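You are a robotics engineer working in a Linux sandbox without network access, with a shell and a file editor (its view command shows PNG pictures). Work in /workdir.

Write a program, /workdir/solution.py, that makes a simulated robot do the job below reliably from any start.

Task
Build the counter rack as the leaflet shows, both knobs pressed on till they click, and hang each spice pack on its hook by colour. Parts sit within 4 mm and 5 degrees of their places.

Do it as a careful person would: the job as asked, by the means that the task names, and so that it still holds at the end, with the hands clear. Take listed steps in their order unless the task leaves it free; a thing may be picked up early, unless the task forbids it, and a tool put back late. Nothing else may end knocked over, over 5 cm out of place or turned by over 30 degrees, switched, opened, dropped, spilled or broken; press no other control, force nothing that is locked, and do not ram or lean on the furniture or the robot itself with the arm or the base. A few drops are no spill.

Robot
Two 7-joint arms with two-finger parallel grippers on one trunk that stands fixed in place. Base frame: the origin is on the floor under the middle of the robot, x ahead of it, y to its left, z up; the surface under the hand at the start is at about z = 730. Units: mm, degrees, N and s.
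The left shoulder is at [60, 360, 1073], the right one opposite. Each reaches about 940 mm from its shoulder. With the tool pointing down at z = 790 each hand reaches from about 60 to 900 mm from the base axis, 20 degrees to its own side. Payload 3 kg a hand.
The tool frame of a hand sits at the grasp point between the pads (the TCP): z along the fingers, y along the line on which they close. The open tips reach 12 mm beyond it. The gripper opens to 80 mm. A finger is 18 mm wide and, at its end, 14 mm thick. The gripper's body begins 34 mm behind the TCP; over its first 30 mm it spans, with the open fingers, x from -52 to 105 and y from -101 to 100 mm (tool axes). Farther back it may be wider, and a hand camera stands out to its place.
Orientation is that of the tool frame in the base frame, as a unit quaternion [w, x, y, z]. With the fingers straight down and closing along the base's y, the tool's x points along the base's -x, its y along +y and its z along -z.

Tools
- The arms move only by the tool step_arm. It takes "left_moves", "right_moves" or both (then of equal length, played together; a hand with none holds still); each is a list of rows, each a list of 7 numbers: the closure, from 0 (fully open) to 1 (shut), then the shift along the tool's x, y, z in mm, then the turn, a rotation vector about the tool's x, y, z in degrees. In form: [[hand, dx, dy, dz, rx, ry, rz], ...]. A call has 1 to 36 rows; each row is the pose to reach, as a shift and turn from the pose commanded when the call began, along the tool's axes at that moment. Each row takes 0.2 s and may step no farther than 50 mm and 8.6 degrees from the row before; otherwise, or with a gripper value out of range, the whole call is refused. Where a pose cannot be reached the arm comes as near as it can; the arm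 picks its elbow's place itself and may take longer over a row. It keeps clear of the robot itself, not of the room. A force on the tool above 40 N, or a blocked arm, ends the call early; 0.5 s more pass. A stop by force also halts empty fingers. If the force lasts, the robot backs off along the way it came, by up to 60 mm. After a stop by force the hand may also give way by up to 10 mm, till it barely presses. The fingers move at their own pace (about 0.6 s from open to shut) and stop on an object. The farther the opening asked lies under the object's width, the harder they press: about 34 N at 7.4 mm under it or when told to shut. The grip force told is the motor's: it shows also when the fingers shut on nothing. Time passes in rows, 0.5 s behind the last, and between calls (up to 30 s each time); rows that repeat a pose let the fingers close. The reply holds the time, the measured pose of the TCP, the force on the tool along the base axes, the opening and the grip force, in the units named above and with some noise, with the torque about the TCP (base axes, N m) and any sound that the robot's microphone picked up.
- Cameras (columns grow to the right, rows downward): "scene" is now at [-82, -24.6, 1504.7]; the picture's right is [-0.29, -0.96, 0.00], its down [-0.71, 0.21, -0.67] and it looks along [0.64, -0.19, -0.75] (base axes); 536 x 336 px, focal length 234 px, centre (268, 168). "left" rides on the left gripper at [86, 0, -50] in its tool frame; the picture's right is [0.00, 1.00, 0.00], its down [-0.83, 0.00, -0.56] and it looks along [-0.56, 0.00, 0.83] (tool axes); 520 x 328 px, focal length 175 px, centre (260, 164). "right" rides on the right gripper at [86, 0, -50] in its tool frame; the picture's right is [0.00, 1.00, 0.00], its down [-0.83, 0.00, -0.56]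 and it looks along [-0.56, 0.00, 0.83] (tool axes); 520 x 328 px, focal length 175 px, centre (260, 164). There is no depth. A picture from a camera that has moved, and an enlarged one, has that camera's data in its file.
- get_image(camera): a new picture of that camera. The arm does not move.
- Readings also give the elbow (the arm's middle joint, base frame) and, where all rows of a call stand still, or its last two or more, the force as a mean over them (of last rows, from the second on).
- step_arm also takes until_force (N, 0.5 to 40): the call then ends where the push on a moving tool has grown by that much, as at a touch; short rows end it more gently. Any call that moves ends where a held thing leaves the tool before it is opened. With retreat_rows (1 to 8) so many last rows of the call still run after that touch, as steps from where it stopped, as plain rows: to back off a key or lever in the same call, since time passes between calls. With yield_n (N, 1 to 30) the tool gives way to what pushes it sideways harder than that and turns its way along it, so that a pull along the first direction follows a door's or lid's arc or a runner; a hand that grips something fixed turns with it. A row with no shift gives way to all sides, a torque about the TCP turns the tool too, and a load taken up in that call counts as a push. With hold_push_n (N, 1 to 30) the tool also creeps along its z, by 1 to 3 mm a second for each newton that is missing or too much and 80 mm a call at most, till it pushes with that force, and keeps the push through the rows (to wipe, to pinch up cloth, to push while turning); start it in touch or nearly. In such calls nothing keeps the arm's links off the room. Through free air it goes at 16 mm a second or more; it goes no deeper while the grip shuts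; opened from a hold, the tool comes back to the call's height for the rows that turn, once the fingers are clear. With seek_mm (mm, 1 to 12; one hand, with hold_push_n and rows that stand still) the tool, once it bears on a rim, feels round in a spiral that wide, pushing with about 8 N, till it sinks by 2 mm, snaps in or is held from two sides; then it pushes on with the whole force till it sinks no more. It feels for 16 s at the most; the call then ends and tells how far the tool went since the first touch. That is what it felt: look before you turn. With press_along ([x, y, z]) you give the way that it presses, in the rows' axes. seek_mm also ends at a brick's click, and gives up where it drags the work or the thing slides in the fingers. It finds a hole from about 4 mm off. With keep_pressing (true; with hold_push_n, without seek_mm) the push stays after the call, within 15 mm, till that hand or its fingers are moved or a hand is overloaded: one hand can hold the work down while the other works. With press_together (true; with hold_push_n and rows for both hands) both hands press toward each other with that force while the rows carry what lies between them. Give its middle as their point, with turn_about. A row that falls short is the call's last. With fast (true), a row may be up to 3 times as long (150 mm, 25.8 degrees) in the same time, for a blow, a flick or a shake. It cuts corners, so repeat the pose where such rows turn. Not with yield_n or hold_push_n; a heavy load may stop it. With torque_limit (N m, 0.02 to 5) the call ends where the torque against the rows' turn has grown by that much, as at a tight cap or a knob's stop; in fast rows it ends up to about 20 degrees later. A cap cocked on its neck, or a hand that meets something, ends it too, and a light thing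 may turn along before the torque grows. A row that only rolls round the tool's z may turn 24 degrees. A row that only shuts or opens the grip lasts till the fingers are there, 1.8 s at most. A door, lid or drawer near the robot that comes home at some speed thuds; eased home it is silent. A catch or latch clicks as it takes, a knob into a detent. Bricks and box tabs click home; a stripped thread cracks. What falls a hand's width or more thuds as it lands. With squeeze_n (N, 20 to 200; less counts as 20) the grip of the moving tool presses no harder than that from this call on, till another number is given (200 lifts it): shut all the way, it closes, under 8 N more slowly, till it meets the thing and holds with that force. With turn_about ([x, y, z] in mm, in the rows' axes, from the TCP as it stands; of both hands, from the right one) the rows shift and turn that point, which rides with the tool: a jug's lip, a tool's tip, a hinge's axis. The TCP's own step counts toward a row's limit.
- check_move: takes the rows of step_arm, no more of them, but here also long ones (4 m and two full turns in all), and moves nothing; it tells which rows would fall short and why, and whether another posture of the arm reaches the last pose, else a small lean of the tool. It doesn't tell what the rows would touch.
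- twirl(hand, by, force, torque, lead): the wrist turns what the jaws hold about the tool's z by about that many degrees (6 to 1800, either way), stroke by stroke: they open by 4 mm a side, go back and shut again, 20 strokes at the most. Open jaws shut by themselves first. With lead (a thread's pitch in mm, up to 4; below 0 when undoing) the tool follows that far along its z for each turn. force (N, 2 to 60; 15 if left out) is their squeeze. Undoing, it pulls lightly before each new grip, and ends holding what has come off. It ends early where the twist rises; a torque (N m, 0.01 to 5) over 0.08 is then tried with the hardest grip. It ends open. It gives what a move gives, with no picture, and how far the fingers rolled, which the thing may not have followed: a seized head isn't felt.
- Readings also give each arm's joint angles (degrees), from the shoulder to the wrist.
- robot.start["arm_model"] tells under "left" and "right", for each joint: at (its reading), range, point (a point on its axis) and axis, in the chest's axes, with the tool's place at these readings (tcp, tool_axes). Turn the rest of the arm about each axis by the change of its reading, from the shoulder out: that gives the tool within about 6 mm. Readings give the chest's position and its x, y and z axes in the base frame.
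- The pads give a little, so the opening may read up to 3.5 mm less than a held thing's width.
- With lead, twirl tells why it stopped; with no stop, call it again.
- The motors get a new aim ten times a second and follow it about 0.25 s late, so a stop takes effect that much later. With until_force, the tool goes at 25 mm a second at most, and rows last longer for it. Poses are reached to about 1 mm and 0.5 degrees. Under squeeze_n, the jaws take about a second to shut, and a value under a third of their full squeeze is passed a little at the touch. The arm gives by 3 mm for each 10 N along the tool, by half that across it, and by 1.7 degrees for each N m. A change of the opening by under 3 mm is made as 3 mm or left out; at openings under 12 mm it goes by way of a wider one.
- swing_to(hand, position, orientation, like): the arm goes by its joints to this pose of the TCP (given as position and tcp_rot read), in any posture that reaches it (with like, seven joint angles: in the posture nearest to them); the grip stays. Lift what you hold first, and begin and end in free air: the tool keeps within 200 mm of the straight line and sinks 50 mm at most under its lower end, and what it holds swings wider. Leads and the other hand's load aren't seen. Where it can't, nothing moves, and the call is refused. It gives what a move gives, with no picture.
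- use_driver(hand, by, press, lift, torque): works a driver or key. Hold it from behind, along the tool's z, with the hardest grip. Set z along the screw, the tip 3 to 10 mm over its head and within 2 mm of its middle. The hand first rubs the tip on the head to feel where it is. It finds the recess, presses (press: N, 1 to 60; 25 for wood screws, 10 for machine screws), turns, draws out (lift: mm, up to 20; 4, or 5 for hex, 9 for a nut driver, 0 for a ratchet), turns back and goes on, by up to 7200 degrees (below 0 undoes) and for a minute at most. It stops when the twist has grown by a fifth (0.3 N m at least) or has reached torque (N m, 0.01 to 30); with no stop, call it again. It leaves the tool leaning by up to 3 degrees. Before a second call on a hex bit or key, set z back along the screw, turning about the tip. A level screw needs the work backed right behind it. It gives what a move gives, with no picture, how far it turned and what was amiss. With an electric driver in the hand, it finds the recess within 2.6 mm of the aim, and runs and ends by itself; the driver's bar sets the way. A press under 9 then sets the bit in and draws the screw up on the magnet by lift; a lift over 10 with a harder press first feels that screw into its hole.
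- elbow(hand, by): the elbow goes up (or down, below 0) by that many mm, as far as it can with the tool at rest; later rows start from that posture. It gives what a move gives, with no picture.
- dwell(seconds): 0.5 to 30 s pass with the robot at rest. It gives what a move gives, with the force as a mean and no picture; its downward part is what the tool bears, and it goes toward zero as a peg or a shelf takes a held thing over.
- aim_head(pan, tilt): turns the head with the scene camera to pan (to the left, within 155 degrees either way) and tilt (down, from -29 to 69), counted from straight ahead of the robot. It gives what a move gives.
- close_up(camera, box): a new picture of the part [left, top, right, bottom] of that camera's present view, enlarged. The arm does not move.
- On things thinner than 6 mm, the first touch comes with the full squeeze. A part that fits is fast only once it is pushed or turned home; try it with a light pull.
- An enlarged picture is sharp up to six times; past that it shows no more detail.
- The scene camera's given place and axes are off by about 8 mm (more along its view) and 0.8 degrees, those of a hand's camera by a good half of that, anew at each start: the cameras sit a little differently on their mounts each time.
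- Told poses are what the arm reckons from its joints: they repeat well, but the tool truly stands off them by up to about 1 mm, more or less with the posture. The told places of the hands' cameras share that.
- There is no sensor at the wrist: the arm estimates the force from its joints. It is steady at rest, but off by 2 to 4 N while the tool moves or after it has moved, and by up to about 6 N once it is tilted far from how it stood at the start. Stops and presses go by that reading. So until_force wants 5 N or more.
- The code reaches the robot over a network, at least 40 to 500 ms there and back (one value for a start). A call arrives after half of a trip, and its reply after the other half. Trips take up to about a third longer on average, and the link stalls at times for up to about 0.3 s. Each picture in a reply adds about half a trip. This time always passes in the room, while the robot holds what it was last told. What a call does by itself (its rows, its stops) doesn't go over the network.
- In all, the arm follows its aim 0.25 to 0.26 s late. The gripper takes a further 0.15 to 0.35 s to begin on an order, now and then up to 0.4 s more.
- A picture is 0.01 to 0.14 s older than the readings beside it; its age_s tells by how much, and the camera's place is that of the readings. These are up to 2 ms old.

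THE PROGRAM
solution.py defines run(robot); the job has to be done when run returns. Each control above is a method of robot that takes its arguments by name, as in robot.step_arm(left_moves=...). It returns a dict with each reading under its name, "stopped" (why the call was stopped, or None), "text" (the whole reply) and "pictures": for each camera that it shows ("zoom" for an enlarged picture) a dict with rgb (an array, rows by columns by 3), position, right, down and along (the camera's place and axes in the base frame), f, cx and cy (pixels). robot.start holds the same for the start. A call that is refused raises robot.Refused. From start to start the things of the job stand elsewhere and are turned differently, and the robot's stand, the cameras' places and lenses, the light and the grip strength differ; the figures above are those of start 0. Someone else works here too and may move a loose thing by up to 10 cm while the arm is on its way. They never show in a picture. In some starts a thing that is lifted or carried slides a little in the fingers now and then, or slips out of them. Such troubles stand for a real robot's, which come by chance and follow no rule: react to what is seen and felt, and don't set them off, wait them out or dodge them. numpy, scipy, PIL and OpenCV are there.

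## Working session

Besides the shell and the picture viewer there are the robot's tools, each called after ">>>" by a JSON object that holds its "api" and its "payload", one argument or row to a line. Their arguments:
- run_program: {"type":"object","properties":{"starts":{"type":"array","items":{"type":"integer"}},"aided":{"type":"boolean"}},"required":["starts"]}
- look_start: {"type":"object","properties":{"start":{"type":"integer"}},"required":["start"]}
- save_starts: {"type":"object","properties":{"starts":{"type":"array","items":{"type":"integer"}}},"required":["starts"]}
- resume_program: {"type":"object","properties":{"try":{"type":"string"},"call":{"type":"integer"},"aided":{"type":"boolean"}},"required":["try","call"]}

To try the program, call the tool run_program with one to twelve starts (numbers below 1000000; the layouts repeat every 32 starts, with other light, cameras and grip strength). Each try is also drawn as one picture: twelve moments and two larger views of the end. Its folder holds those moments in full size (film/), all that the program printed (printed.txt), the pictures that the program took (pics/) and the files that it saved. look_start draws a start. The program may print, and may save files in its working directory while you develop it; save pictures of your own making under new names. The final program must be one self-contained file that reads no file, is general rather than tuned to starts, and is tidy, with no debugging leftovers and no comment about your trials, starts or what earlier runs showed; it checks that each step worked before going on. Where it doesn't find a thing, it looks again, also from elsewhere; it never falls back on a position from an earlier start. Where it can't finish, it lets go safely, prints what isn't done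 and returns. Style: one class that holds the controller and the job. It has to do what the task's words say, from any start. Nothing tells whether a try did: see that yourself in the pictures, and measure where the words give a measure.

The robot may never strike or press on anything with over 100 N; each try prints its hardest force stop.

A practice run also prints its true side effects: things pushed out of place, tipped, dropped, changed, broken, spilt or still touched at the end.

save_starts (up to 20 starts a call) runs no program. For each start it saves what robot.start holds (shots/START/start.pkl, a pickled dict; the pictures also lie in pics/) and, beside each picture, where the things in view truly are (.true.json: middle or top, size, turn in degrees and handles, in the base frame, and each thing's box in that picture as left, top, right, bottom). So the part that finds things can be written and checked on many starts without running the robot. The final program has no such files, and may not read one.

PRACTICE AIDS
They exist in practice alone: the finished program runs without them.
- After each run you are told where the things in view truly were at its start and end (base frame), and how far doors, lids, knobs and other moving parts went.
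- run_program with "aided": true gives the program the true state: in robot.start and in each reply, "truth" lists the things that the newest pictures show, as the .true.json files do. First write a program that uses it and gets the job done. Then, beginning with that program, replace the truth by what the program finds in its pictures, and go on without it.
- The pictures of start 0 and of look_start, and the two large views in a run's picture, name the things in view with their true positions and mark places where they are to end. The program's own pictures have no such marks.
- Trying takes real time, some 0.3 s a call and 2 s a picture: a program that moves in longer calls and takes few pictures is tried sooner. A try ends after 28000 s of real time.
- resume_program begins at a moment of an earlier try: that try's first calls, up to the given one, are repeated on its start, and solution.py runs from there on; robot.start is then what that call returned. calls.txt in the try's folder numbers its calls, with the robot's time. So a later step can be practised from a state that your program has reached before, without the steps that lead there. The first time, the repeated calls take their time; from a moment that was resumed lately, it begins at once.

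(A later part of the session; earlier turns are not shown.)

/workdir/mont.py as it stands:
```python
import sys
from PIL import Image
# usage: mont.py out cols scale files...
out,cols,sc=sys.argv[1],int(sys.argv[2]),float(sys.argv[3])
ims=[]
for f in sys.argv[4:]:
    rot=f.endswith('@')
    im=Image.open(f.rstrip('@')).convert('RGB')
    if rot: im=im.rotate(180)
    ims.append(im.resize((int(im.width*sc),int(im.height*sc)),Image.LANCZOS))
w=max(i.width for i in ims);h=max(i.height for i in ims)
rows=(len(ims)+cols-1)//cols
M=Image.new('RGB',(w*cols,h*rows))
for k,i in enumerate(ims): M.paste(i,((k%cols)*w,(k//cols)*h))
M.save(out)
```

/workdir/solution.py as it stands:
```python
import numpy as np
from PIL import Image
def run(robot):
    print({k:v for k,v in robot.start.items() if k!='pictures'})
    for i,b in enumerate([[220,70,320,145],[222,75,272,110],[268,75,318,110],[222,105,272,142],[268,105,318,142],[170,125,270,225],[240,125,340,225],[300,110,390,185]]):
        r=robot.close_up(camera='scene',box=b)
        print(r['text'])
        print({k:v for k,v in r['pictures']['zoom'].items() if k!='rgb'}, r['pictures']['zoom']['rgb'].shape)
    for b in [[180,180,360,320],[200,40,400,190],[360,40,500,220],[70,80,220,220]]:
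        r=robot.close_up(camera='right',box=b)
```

View /tmp/a.png

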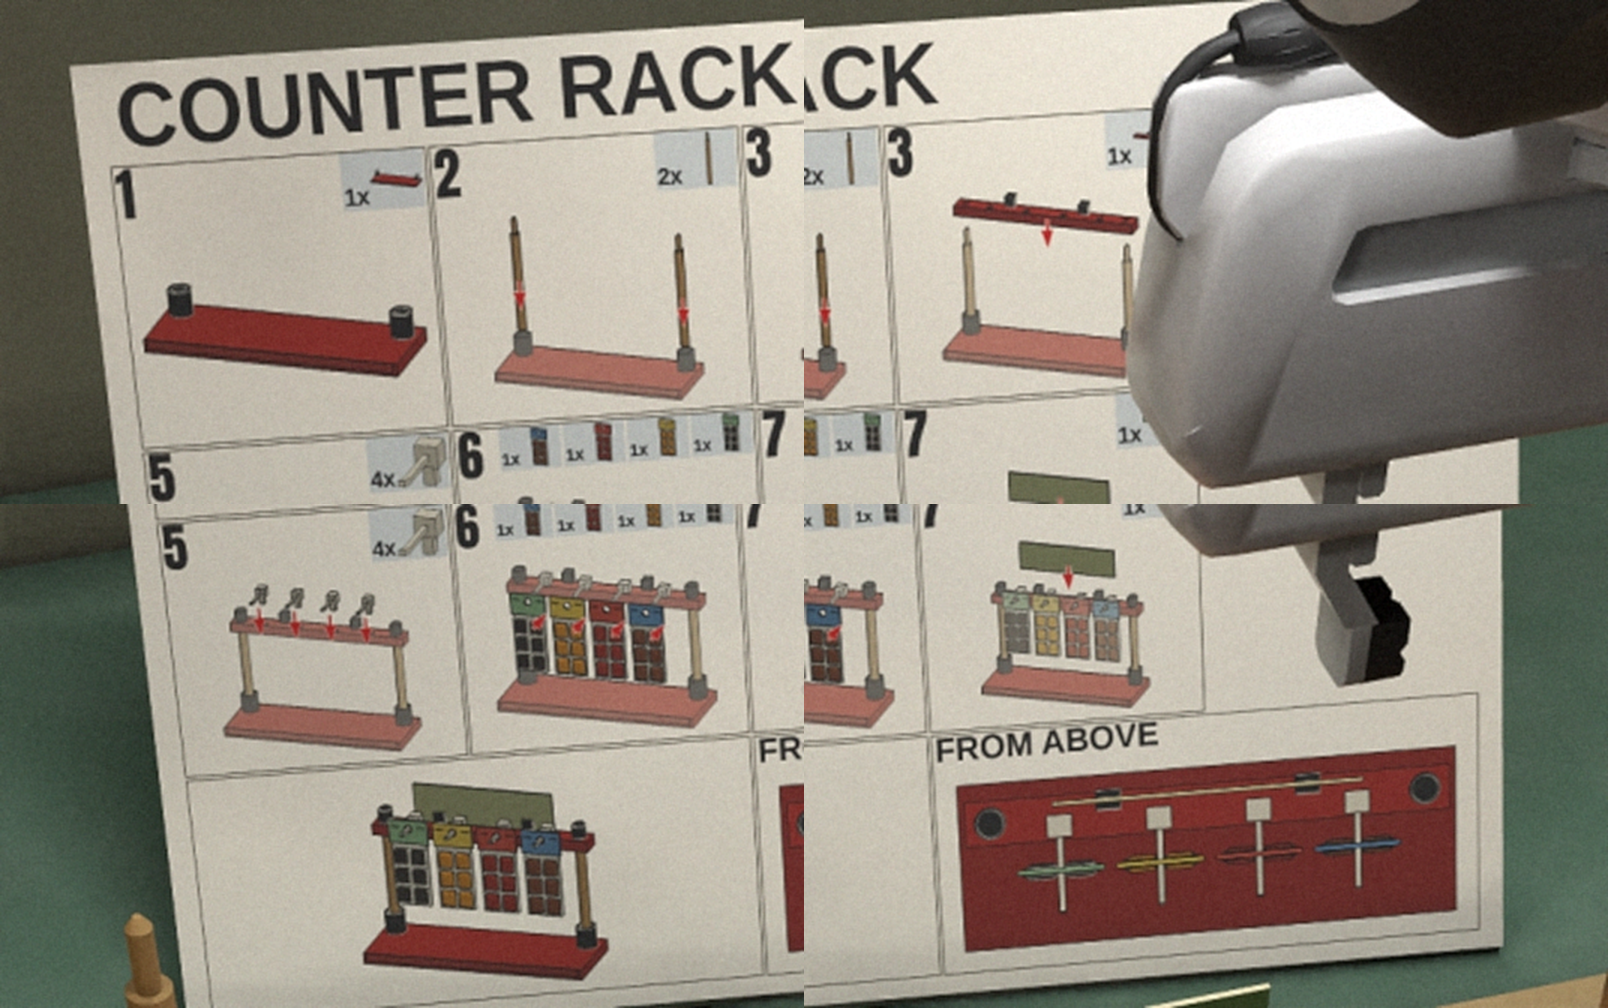

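View /tmp/b.png

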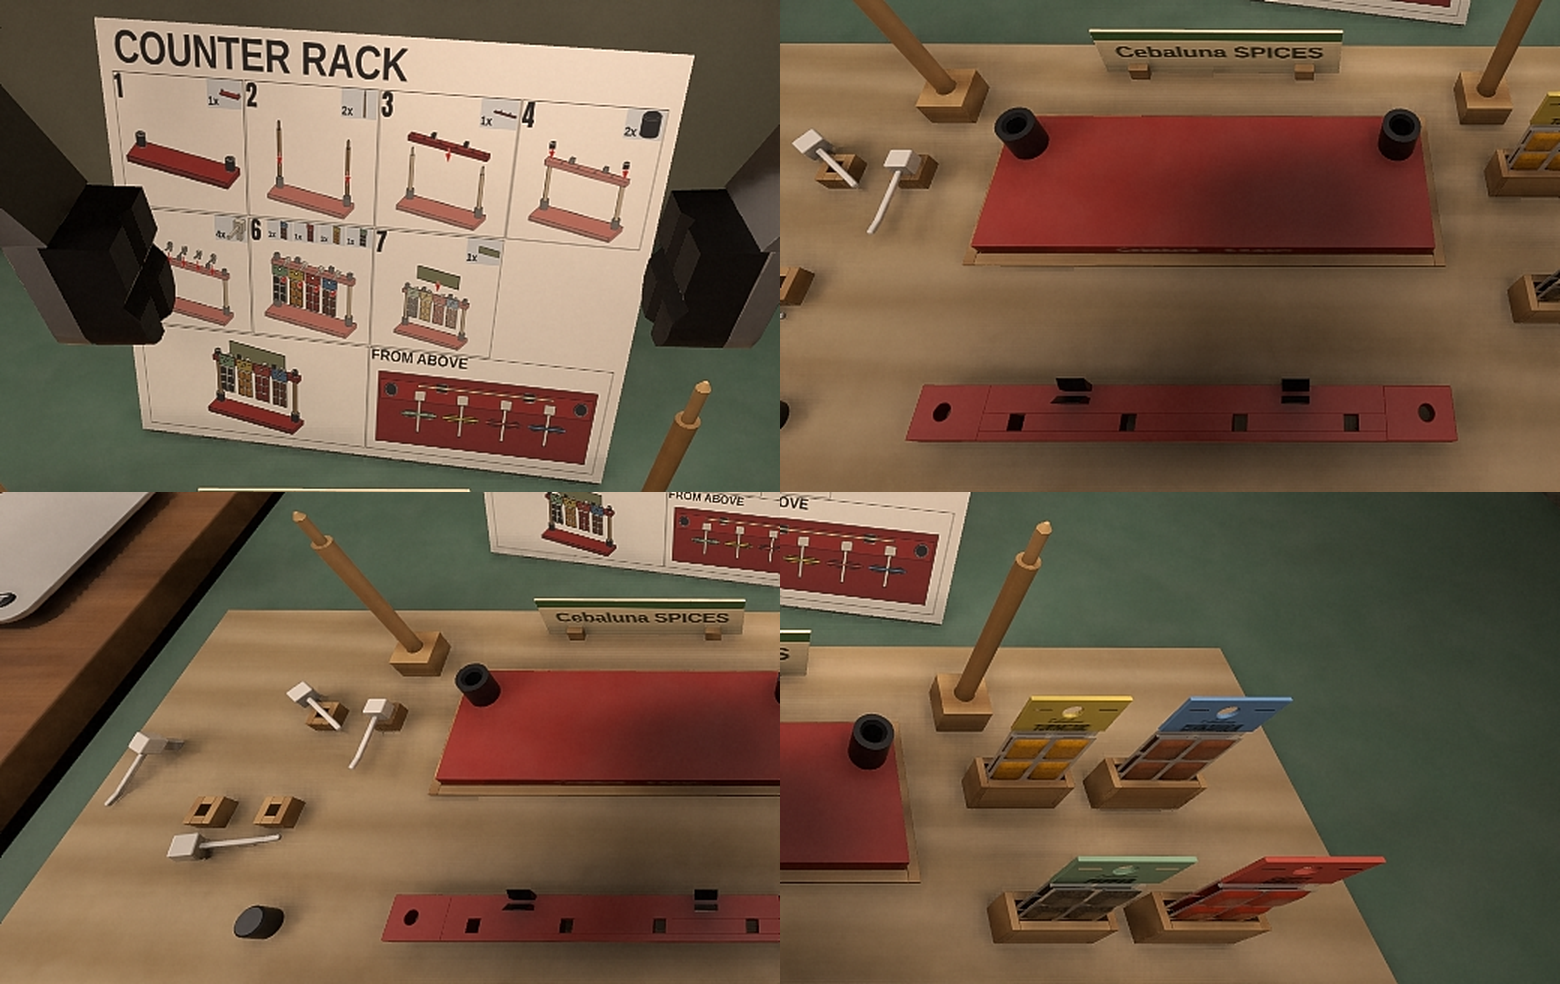

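View /tmp/c.png

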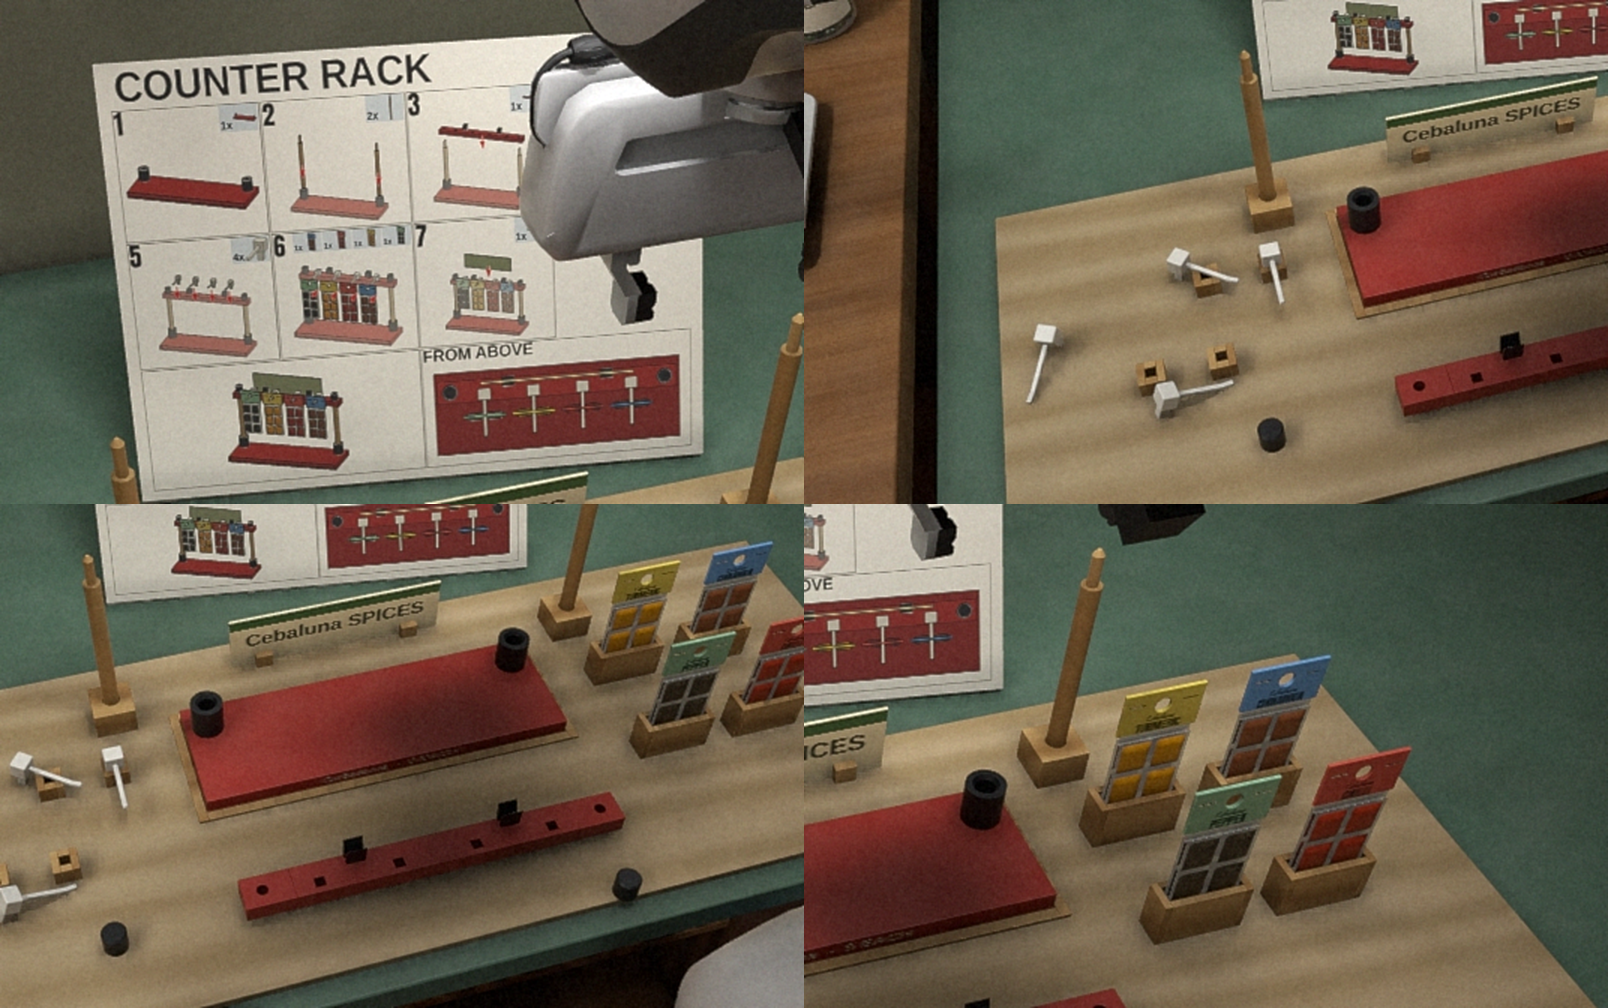

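```bash
cd /workdir; cat > tr.py <<'E'
import json,pickle,sys,glob
def truth(s):
    T={}
    for c in ['scene','right','left']:
        for t in json.load(open(f'shots/{s}/pics/000_{c}.true.json'))['things']:
            T[(t['name'],tuple(t.get('centre',t.get('top',[0]))))]=t
    return list(T.values())
if __name__=='__main__':
  import numpy as np
  for s in range(20):
    st=pickle.load(open(f'shots/{s}/start.pkl','rb'))
    T=truth(s)
    f=[t for t in T if t['name']=='rack foot'][0]
    a=np.radians(f['yaw']+90);R=np.array([[np.cos(a),np.sin(a),0],[-np.sin(a),np.cos(a),0],[0,0,1]])
    print('==',s,'foot',f['centre'],f['yaw'],f['size'],'L',st['left_position'],'R',st['right_position'],st['head pan, tilt'])
    o=np.array(f['centre']);o[2]=f['foot_top_z'][0]
    print('  '+'; '.join(f"{t['name'].replace(' pack','').split()[-1]} {np.round(R@(np.array(t['centre'])-o)).astype(int).tolist()} {int(t.get('yaw',0)-f['yaw'])}/{t.get('tilt')}".replace(', ',',') for t in sorted(T,key=lambda t:t['name']) if t is not f and 'size' in t))
E
python3 tr.py; python3 mont.py /tmp/a.png 3 1 $(for i in 1 2 3 4 5 6 7 8 9 10 11 12; do echo shots/$i/pics/000_scene.png; done)
```

```text
== 0 foot [548.0, -280.0, 763.0] -90.0 [320.0, 105.0, 46.0] L [625.8, 157.5, 1042.2] R [451.1, -342.0, 1093.6] [-16.7, 48.3]
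  sign [107,0,27] 0/0; chilli [-88,-328,62] 0/0; cinnamon [2,-328,62] 0/0; hook [-17,225,16] 0/0; hook [-103,306,5] 103/22; hook [8,280,13] 54/5; hook [-42,416,5] -25/22; rail [-152,0,25] 0/0; pepper [-88,-240,62] 0/0; knob [-155,255,10] 167/0; knob [-217,-135,10] -77/0; post [72,215,93] 0/0; post [72,-215,93] 0/0; turmeric [2,-240,62] 0/0
== 1 foot [598.0, -280.0, 763.0] -90.0 [320.0, 105.0, 46.0] L [483.5, 37.4, 1014.2] R [431.4, -442.7, 1078.9] [-28.9, 50.0]
  sign [107,0,27] 0/0; chilli [-88,-328,62] 0/0; cinnamon [2,-328,62] 0/0; board [-43,0,13] 0/0; hook [-33,205,5] 76/22; hook [-101,255,5] 114/22; hook [-17,280,16] 0/0; hook [-164,341,5] 253/22; rail [-125,20,21] -5/29; pepper [-88,-240,62] 0/0; knob [-201,107,10] 242/0; knob [-189,-196,10] 6/0; post [72,215,93] 0/0; post [72,-215,93] 0/0; turmeric [2,-240,62] 0/0
== 2 foot [598.0, -330.0, 763.0] -90.0 [320.0, 105.0, 46.0] L [484.3, -21.0, 1089.8] R [444.4, -503.6, 990.3] [-29.6, 51.5]
  sign [107,0,27] 0/0; chilli [-88,-328,62] 0/0; cinnamon [2,-328,62] 0/0; board [-43,0,13] 0/0; hook [-17,225,16] 0/0; hook [-102,280,16] 0/0; hook [-43,334,5] 268/22; hook [-134,380,5] -65/22; rail [-125,-39,20] -5/19; pepper [-88,-240,62] 0/0; knob [-143,186,10] 68/0; knob [-213,-285,10] 47/0; post [72,215,93] 0/0; post [72,-215,93] 0/0; turmeric [2,-240,62] 0/0
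== 3 foot [548.0, -280.0, 763.0] -90.0 [320.0, 105.0, 46.0] L [554.1, 4.8, 995.8] R [496.8, -435.9, 1060.6] [-16.2, 47.2]
  sign [107,0,27] 0/0; chilli [-88,-328,62] 0/0; cinnamon [2,-328,62] 0/0; board [-43,0,13] 0/0; hook [-26,221,13] 188/4; hook [-102,280,16] 0/0; hook [7,339,5] 251/22; hook [-102,335,16] 0/0; rail [-152,0,25] 0/0; pepper [-88,-240,62] 0/0; knob [-106,151,10] 249/0; knob [-125,-192,10] -23/0; post [72,215,93] 0/0; post [72,-215,93] 0/0; turmeric [2,-240,62] 0/0
== 4 foot [598.0, -280.0, 763.0] -90.0 [320.0, 105.0, 46.0] L [480.0, 69.6, 993.6] R [513.2, -460.7, 1061.7] [-14.8, 47.3]
  sign [107,0,27] 0/0; chilli [-88,-328,62] 0/0; cinnamon [2,-328,62] 0/0; board [-43,0,13] 0/0; hook [-17,225,16] 0/0; hook [2,317,5] 192/22; hook [-17,280,16] 0/0; hook [-6,413,5] 196/22; rail [-122,67,21] -14/2; pepper [-88,-240,62] 0/0; knob [-201,229,10] -66/0; knob [-158,-222,10] 56/0; post [72,215,93] 0/0; post [72,-215,93] 0/0; turmeric [2,-240,62] 0/0
== 5 foot [597.0, -280.0, 763.0] -90.0 [320.0, 105.0, 46.0] L [480.0, 71.3, 1017.7] R [564.0, -329.0, 1005.3] [-20.0, 46.3]
  sign [108,0,27] 0/0; chilli [-87,-328,62] 0/0; cinnamon [3,-328,62] 0/0; board [-42,0,13] 0/0; hook [26,243,5] 171/22; hook [-120,265,8] 22/90; hook [10,347,5] 122/22; hook [-27,423,5] 170/22; rail [-164,-32,24] 205/3; pepper [-87,-240,62] 0/0; knob [-180,254,10] 266/0; knob [-162,-205,10] 0/0; post [73,215,93] 0/0; post [73,-215,93] 0/0; turmeric [3,-240,62] 0/0
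== 6 foot [648.0, -280.0, 763.0] -90.0 [320.0, 105.0, 46.0] L [528.7, 81.5, 988.4] R [472.2, -357.7, 1085.4] [-16.3, 46.6]
  sign [107,0,27] 0/0; chilli [-88,-328,62] 0/0; cinnamon [2,-328,62] 0/0; board [-43,0,13] 0/0; hook [-17,225,16] 0/0; hook [-169,277,5] 34/22; hook [-55,273,13] 16/4; hook [-42,348,5] 115/22; rail [-127,19,21] 186/23; pepper [-88,-240,62] 0/0; knob [-179,213,10] -14/0; knob [-192,-134,10] 187/0; post [72,215,93] 0/0; post [72,-215,93] 0/0; turmeric [2,-240,62] 0/0
== 7 foot [498.0, -280.0, 763.0] -90.0 [320.0, 105.0, 46.0] L [542.7, 24.1, 1077.2] R [470.5, -481.4, 993.6] [-26.4, 49.7]
  sign [107,0,27] 0/0; chilli [-88,-328,62] 0/0; cinnamon [2,-328,62] 0/0; leaflet [286,-5,123] 5/0; board [-43,0,13] 0/0; hook [-17,225,16] 0/0; hook [-102,280,16] 0/0; hook [9,311,5] 201/22; hook [-66,354,5] 2/22; rail [-122,-7,21] 175/17; pepper [-88,-240,62] 0/0; post [72,215,93] 0/0; post [72,-215,93] 0/0; turmeric [2,-240,62] 0/0
== 8 foot [598.0, -330.0, 763.0] -90.0 [320.0, 105.0, 46.0] L [484.8, 10.2, 1062.9] R [379.8, -345.6, 1032.1] [-23.5, 49.3]
  sign [107,0,27] 0/0; chilli [-88,-328,62] 0/0; cinnamon [2,-328,62] 0/0; board [-43,0,13] 0/0; hook [-31,251,8] -34/90; hook [-163,308,5] 78/22; hook [-58,312,5] -1/22; hook [-106,410,5] 252/22; rail [-160,69,25] 7/0; pepper [-88,-240,62] 0/0; knob [-219,264,10] 261/0; knob [-201,-234,10] 6/0; post [72,215,93] 0/0; post [72,-215,93] 0/0; turmeric [2,-240,62] 0/0
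== 9 foot [548.0, -280.0, 763.0] -90.0 [320.0, 105.0, 46.0] L [484.0, 37.8, 1020.4] R [497.1, -343.9, 1036.2] [-16.7, 50.0]
  sign [107,0,27] 0/0; chilli [-88,-328,62] 0/0; cinnamon [2,-328,62] 0/0; board [-43,0,13] 0/0; hook [-46,201,5] 29/22; hook [-180,353,5] 20/22; hook [55,390,5] 245/22; hook [-72,385,5] 52/22; rail [-152,0,25] 0/0; pepper [-88,-240,62] 0/0; knob [-205,244,10] 230/0; knob [-171,-183,10] 12/0; post [72,215,93] 0/0; post [72,-215,93] 0/0; turmeric [2,-240,62] 0/0Traceback (most recent call last):
  File "/workdir/tr.py", line 13, in <module>
    f=[t for t in T if t['name']=='rack foot'][0]
      ~~~~~~~~~~~~~~~~~~~~~~~~~~~~~~~~~~~~~~~~^^^
IndexError: list index out of range
```

View /tmp/a.png

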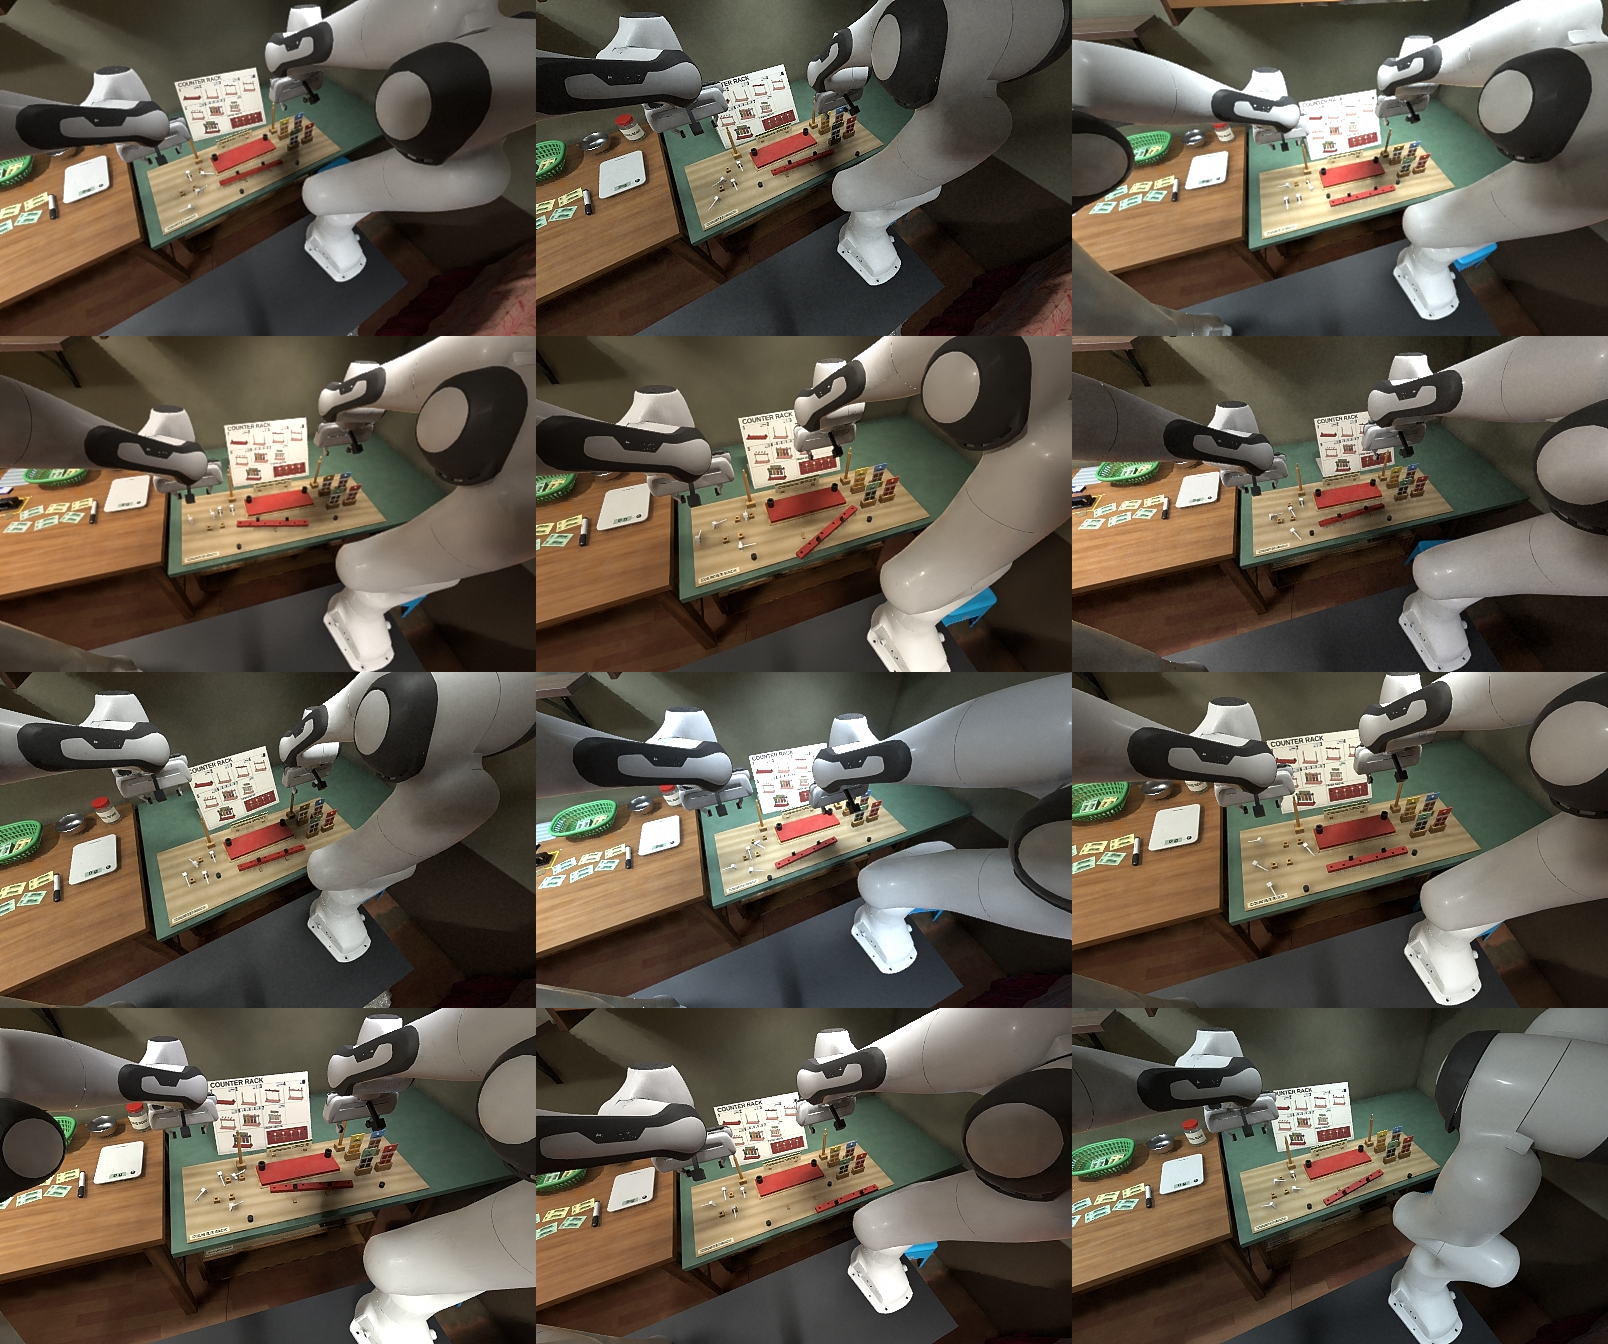

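```bash
cd /workdir; sed -i "s/f=\[t for t in T if t\['name'\]=='rack foot'\]\[0\]/f=dict([t for t in T if t['name']=='card sign'][0]); f['centre']=[f['centre'][0]-107]+f['centre'][1:]/; s/range(20)/range(10,20)/" tr.py; python3 tr.py | sed 's/chilli.*cinnamon[^;]*;//; s/post .*//'; python3 -c "
from tr import *
for t in truth(7):
    if t['name'] not in ('display hook',): print(t)
"; python3 mont.py /tmp/a.png 3 1 $(for i in 1 2 4 5 6 7 8 10 11 12 13 14; do echo shots/$i/pics/000_right.png@; done)
```

```text
== 10 foot [648.0, -330.0, 767.0] -90.0 [200.0, 2.0, 55.0] L [666.6, 46.3, 987.9] R [482.6, -425.2, 1047.0] [-15.2, 45.4]
  sign [107,0,27] 0/0;  board [-43,0,13] 0/0; hook [27,229,8] 177/90; hook [-120,270,5] 119/22; hook [18,302,5] 11/22; hook [-43,390,5] -56/22; rail [-109,-18,17] 170/0; pepper [-88,-240,62] 0/0; knob [-191,235,10] 131/0; knob [-171,-275,10] 88/0; 
== 11 foot [548.0, -230.0, 767.0] -90.0 [200.0, 2.0, 55.0] L [404.9, 65.7, 1072.0] R [442.8, -340.5, 1080.0] [-22.9, 48.8]
  sign [107,0,27] 0/0;  board [-43,0,13] 0/0; hook [-17,225,16] 0/0; hook [-102,280,16] 0/0; hook [23,306,5] -6/22; hook [-8,383,5] 249/22; rail [-214,-197,17] 181/0; pepper [-88,-240,62] 0/0; knob [-197,164,10] 263/0; knob [-109,-160,10] 41/0; foot [0,0,23] 0/0; 
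== 12 foot [698.0, -380.0, 767.0] -90.0 [200.0, 2.0, 55.0] L [587.3, -29.4, 1094.0] R [243.6, -737.5, 1021.9] [-24.3, 44.9]
  sign [107,0,27] 0/0;  hook [-17,225,16] 0/0; hook [-89,227,5] 79/22; hook [-8,288,5] 93/22; hook [-124,370,5] 240/22; rail [-180,-3,23] 191/8; pepper [-88,-240,62] 0/0; knob [-196,215,10] 154/0; knob [-219,-267,10] 21/0; 
== 13 foot [648.0, -280.0, 767.0] -90.0 [200.0, 2.0, 55.0] L [543.9, 111.9, 1049.2] R [525.9, -334.6, 1069.1] [-13.4, 45.6]
  sign [107,0,27] 0/0;  board [-43,0,13] 0/0; hook [-17,225,16] 0/0; hook [-85,275,13] -79/5; hook [-16,276,5] 125/22; hook [-80,355,13] 40/5; rail [-108,-24,17] 10/0; pepper [-88,-240,62] 0/0; knob [-194,210,10] 172/0; knob [-185,-102,10] 234/0; foot [-1,0,23] 0/0; 
== 14 foot [548.0, -280.0, 767.0] -90.0 [200.0, 2.0, 55.0] L [579.3, 43.1, 1075.3] R [441.4, -350.1, 1050.2] [-19.2, 48.9]
  sign [107,0,27] 0/0;  board [-43,0,13] 0/0; hook [-20,213,13] 212/4; hook [-156,329,5] 37/22; hook [-42,287,5] 71/22; hook [-96,394,5] 4/22; rail [-100,-12,17] 183/0; pepper [-88,-240,62] 0/0; knob [-186,186,10] 155/0; knob [-182,-256,10] 10/0; foot [0,0,23] 0/0; 
== 15 foot [448.0, -230.0, 767.0] -90.0 [200.0, 2.0, 55.0] L [408.2, 45.3, 1047.9] R [602.8, -348.1, 1011.2] [-15.0, 52.8]
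  sign [107,0,27] 0/0;  leaflet [263,-27,123] 1/0; board [-43,0,13] 0/0; hook [-17,225,16] 0/0; hook [-102,280,16] 0/0; hook [19,301,5] 15/22; hook [-82,407,5] 263/22; rail [-119,59,17] 2/0; pepper [-88,-240,62] 0/0; knob [-135,243,10] 132/0; foot [-1,0,23] 0/0; 
== 16 foot [498.0, -280.0, 767.0] -90.0 [200.0, 2.0, 55.0] L [480.9, 66.0, 998.4] R [476.5, -326.3, 1056.1] [-17.6, 49.7]
  sign [107,0,27] 0/0;  board [-43,0,13] 0/0; hook [-17,225,16] 0/0; hook [-83,277,12] -38/6; hook [91,344,5] -72/22; hook [-67,400,5] 53/22; rail [-152,0,25] 0/0; pepper [-88,-240,62] 0/0; knob [-120,184,10] 188/0; knob [-193,-203,10] -3/0; foot [-1,0,23] 0/0; 
== 17 foot [598.0, -330.0, 767.0] -90.0 [200.0, 2.0, 55.0] L [484.0, 36.0, 1011.3] R [388.8, -356.3, 1086.3] [-21.4, 49.4]
  sign [107,0,27] 0/0;  board [-43,0,13] 0/0; hook [-17,225,16] 0/0; hook [-20,397,5] 227/22; hook [3,250,8] 138/90; hook [-115,402,5] 28/22; rail [-167,23,24] 165/2; pepper [-88,-240,62] 0/0; knob [-173,215,10] 50/0; knob [-214,-179,10] -59/0; foot [0,0,23] 0/0; 
== 18 foot [548.0, -230.0, 767.0] -90.0 [200.0, 2.0, 55.0] L [408.0, 45.4, 1047.7] R [477.1, -327.9, 990.2] [-15.1, 48.2]
  sign [107,0,27] 0/0;  board [-43,0,13] 0/0; hook [-53,198,5] -5/22; hook [-85,269,13] -78/4; hook [13,299,5] 138/22; hook [-63,372,5] -54/22; rail [-152,0,25] 0/0; pepper [-88,-240,62] 0/0; knob [-111,131,10] 125/0; knob [-219,-253,10] -66/0; foot [-1,0,23] 0/0; 
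== 19 foot [598.0, -330.0, 767.0] -90.0 [200.0, 2.0, 55.0] L [627.7, 40.5, 993.6] R [498.9, -425.0, 1090.6] [-17.0, 48.2]
  sign [107,0,27] 0/0;  hook [-24,217,13] 179/4; hook [-102,280,16] 0/0; hook [-2,319,5] 182/22; hook [-109,350,5] 115/22; rail [-214,49,17] 4/0; pepper [-88,-240,62] 0/0; knob [-137,122,10] 132/0; knob [-170,-140,10] -16/0; foot [0,0,23] 0/0; 
{'name': 'rack post', 'centre': [570.0, -65.0, 833.0], 'size': [14.0, 14.0, 187.0], 'yaw': -90.0, 'tilt': 0, 'foot_top_z': [740.0, 927.0], 'box': [188, 102, 220, 146]}
{'name': 'rack post', 'centre': [570.0, -495.0, 833.0], 'size': [14.0, 14.0, 187.0], 'yaw': -90.0, 'tilt': 0, 'foot_top_z': [740.0, 927.0]}
{'name': 'hook rail', 'centre': [376.0, -287.0, 761.0], 'size': [312.0, 29.0, 34.0], 'yaw': 85.0, 'tilt': 17, 'foot_top_z': [740.0, 781.0]}
{'name': 'pepper pack', 'centre': [410.0, -520.0, 802.0], 'size': [56.0, 10.0, 125.0], 'yaw': -90.0, 'tilt': 0, 'foot_top_z': [740.0, 865.0]}
{'name': 'turmeric pack', 'centre': [500.0, -520.0, 802.0], 'size': [56.0, 10.0, 125.0], 'yaw': -90.0, 'tilt': 0, 'foot_top_z': [740.0, 865.0]}
{'name': 'chilli pack', 'centre': [410.0, -608.0, 802.0], 'size': [56.0, 10.0, 125.0], 'yaw': -90.0, 'tilt': 0, 'foot_top_z': [740.0, 865.0]}
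{'name': 'cinnamon pack', 'centre': [500.0, -608.0, 802.0], 'size': [56.0, 10.0, 125.0], 'yaw': -90.0, 'tilt': 0, 'foot_top_z': [740.0, 865.0]}
{'name': 'card sign', 'centre': [605.0, -280.0, 767.0], 'size': [200.0, 2.0, 55.0], 'yaw': -90.0, 'tilt': 0, 'foot_top_z': [740.0, 795.0], 'box': [56, 118, 169, 130]}
{'name': 'rack foot', 'centre': [498.0, -280.0, 763.0], 'size': [320.0, 105.0, 46.0], 'yaw': -90.0, 'tilt': 0, 'foot_top_z': [740.0, 786.0], 'box': [0, 28, 190, 95]}
{'name': 'counter rack work board', 'centre': [455.0, -280.0, 753.0], 'size': [900.0, 360.0, 46.0], 'yaw': -90.0, 'tilt': 0, 'foot_top_z': [730.0, 776.0], 'box': [0, 0, 349, 132]}
{'name': 'counter rack leaflet', 'centre': [784.0, -285.0, 863.0], 'size': [420.0, 193.0, 265.0], 'yaw': -85.0, 'tilt': 0, 'foot_top_z': [730.0, 995.0], 'box': [0, 143, 231, 299]}
{'name': 'kitchen scale tare button', 'centre': [614.0, 345.0, 779.0], 'handles': [[614.0, 345.0, 781.0]], 'moves': 'slides', 'axis': [0.0, 0.0, -1.0], 'now': -0.0, 'shut_open': [0.0, 2.0], 'box': [406, 124, 416, 133]}
```

View /tmp/a.png

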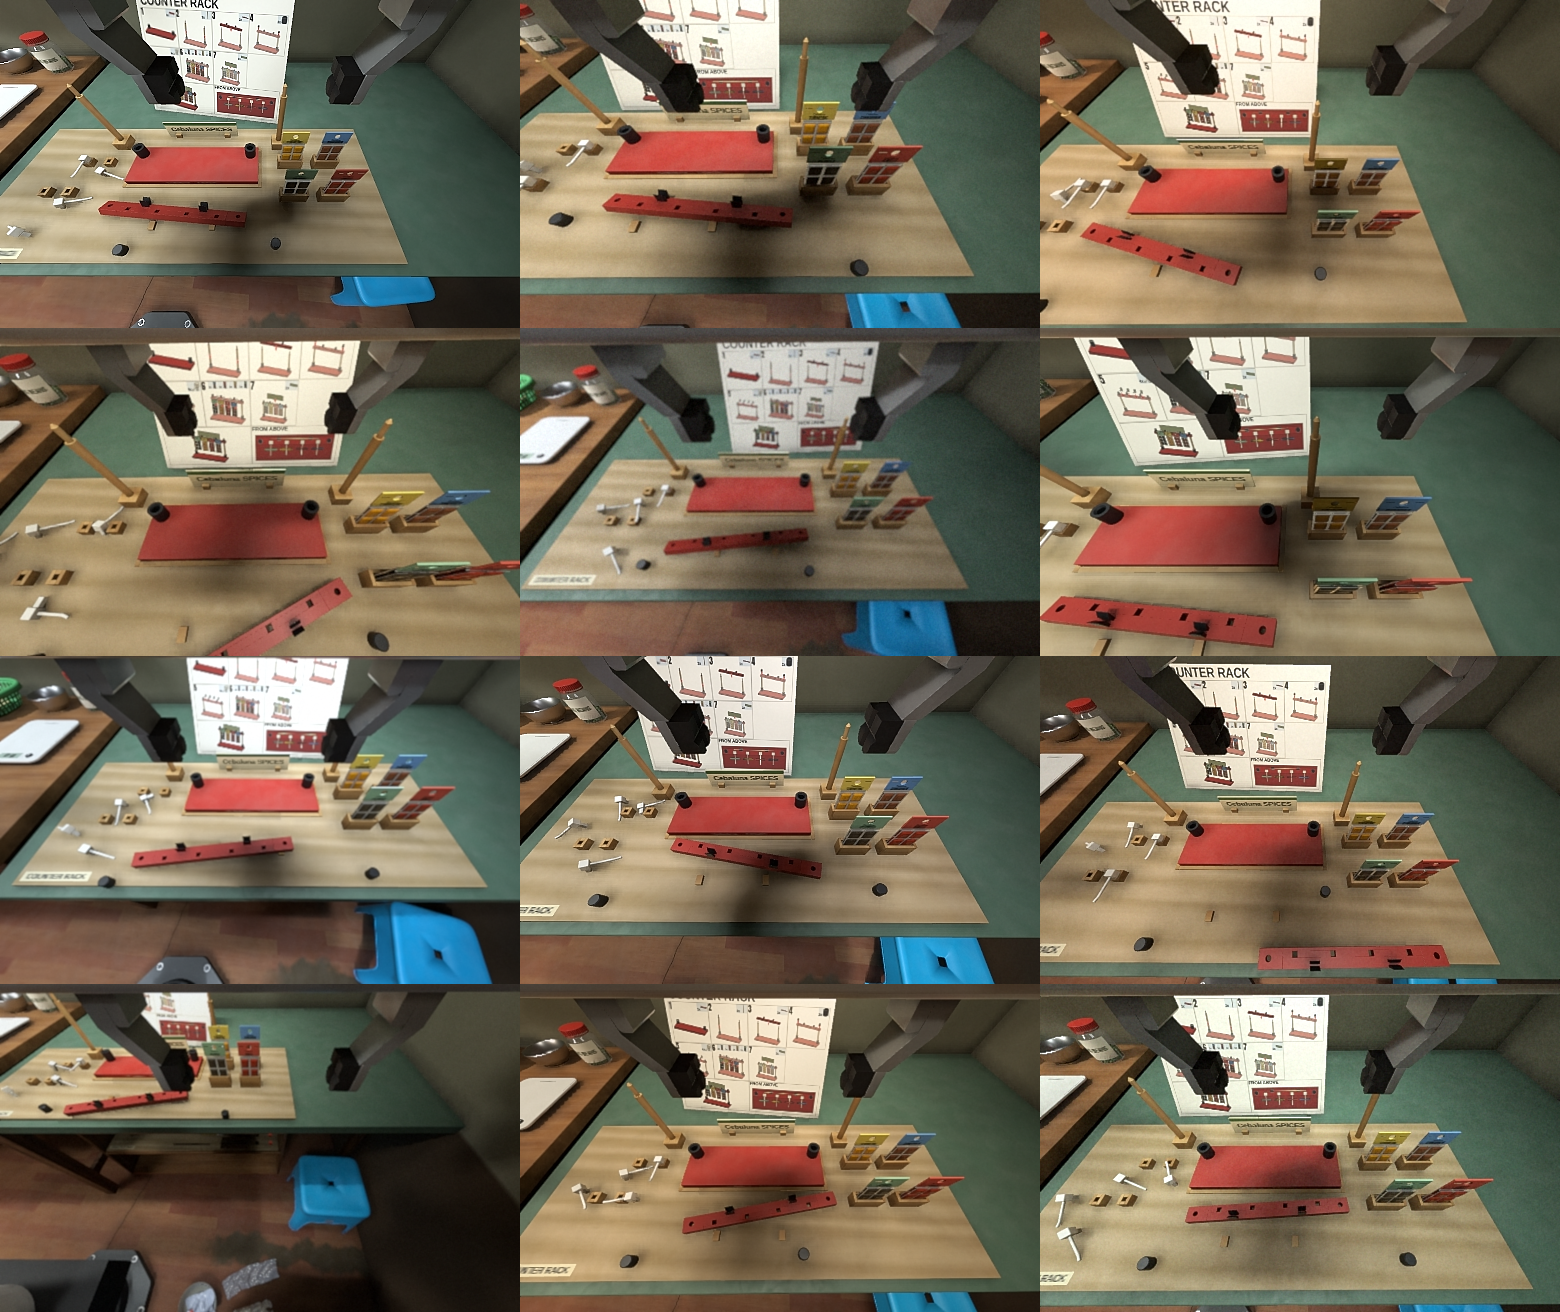

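```bash
cd /workdir; mkdir -p dev; cat > dev/base.py <<'E'
import numpy as np, time, pickle
from scipy.spatial.transform import Rotation as Rot
def Rz(a): return Rot.from_euler('z',a,degrees=True).as_matrix()
def Ry(a): return Rot.from_euler('y',a,degrees=True).as_matrix()
def Rx(a): return Rot.from_euler('x',a,degrees=True).as_matrix()
DOWN=np.diag([-1.,1,-1])
CAMP=np.array([86.,0,-50]); CAMA=np.array([-.56,0,.8285])
class B:
    def __init__(s,robot):
        s.r=robot; s.last=robot.start; s.cl={'left':0.,'right':0.}; s.log=[]
    def pose(s,h):
        q=s.last[h+'_tcp_rot']; return np.array(s.last[h+'_position']),Rot.from_quat(q[1:]+q[:1]).as_matrix()
    def move(s,h,p,R=None,step=40,**kw):
        p0,R0=s.pose(h); R=R0 if R is None else R
        d=R0.T@(np.array(p)-p0); w=Rot.from_matrix(R0.T@R).as_rotvec(degrees=True)
        n=int(max(1,np.ceil(np.linalg.norm(d)/step),np.ceil(np.linalg.norm(w)/8)))
        rows=[[s.cl[h],*(d*k/n),*(w*k/n)] for k in range(1,n+1)]
        t=time.time()
        s.last=s.r.step_arm(**{h+'_moves':[[float(x) for x in r] for r in rows]},**kw)
        p1,R1=s.pose(h)
        print(h,'move',np.round(p,1),'err',np.round(p1-p,1),np.round(Rot.from_matrix(R1@R.T).as_rotvec(degrees=True),2),'F',s.last[h+'_wrist_force'],s.last['stopped'],'t',s.last['time_s'],'real %.1f'%(time.time()-t),list(s.last['pictures']),s.last[h+'_joint angles'])
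        return s.last
    def grip(s,h,w,**kw):
        s.cl[h]=1-w/80
        s.last=s.r.step_arm(**{h+'_moves':[[s.cl[h],0,0,0,0,0,0]]},**kw)
        print('grip',w,s.last[h+'_grip_width'],s.last[h+'_grip_force'],s.last['time_s'])
    def view(s,h,tgt,dist,R):
        return s.move(h,np.array(tgt)-R@(CAMP+CAMA*dist),R)
    def img(s,c):
        r=s.r.get_image(camera=c); s.log.append(r); return r['pictures'][c]
    def zoom(s,c,P,z,ref):
        v=np.array(P)-ref['position']; a=v@ref['along']
        u=ref['cx']+ref['f']*(v@ref['right'])/a; w=ref['cy']+ref['f']*(v@ref['down'])/a
        W,H=ref['cx']/z,ref['cy']/z
        u=np.clip(u,W,2*ref['cx']-W); w=np.clip(w,H,2*ref['cy']-H)
        r=s.r.close_up(camera=c,box=[float(u-W),float(w-H),float(u+W),float(w+H)]); s.log.append(r); return r['pictures']['zoom']
E
cat dev/base.py > solution.py; cat >> solution.py <<'E'
def run(robot):
    b=B(robot)
    H=[540,-55,760]
    r=b.view('left',H,170,Ry(34)@DOWN@Rz(0)) if False else b.view('left',H,180,DOWN); print(r['text'])
    ref=b.img('left'); print(b.log[-1]['text'], list(b.log[-1])); b.zoom('left',[531,-55,756],4,ref); print(list(b.log[-1]))
    b.zoom('left',[445,26,745],3,ref)
    b.move('left',[500,100,950],DOWN)
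    R=Rz(-90)@Ry(-35)@DOWN
    b.move('left',[500,100,950],R)
    b.view('left',[531,-55,700],330,R)
    ref=b.img('left'); b.zoom('left',[531,-55,756],6,ref); b.zoom('left',[620,-65,905],4,ref); b.zoom('left',[396,-230,770],6,ref); b.zoom('left',[585,-140,780],6,ref)
    b.move('left',[500,100,1000],R)
    b.move('left',[450,100,1000],DOWN)
    b.view('right',[396,-280,760],170,Ry(20)@DOWN)
    ref=b.img('right')
    for y in (-170,-240,-320,-390): b.zoom('right',[396,y,762],4,ref)
    b.move('right',[400,-400,950],DOWN)
    b.move('right',[400,-560,950],DOWN)
    b.view('right',[460,-560,800],220,Ry(-25)@DOWN)
    ref=b.img('right'); b.zoom('right',[460,-520,840],5,ref); b.zoom('right',[460,-520,790],3,ref);b.zoom('right',[620,-495,905],6,ref)
    b.move('right',[400,-400,1050],DOWN)
    R=Rz(-90)@Ry(-56)@DOWN
    b.move('left',[400,-100,1050],R)
    ref=b.img('left'); b.zoom('left',[400,-400,1090],3,ref)
    b.move('right',[400,-400,1050],Rz(90)@DOWN)
    b.zoom('left',[400,-400,1090],3,ref)
    b.grip('right',0)
    b.zoom('left',[400,-400,1090],3,ref)
    b.zoom('left',[400,-400,1060],6,ref)
    b.img('right')
    print(robot.check_move(right_moves=[[0,0,0,0,0,0,-90],[0,0,0,0,0,0,-150],[0,0,0,0,0,0,200],[0,0,0,0,0,0,270]]))
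    pickle.dump(b.log,open('log.pkl','wb'))
E
```

```text
(no output)
```

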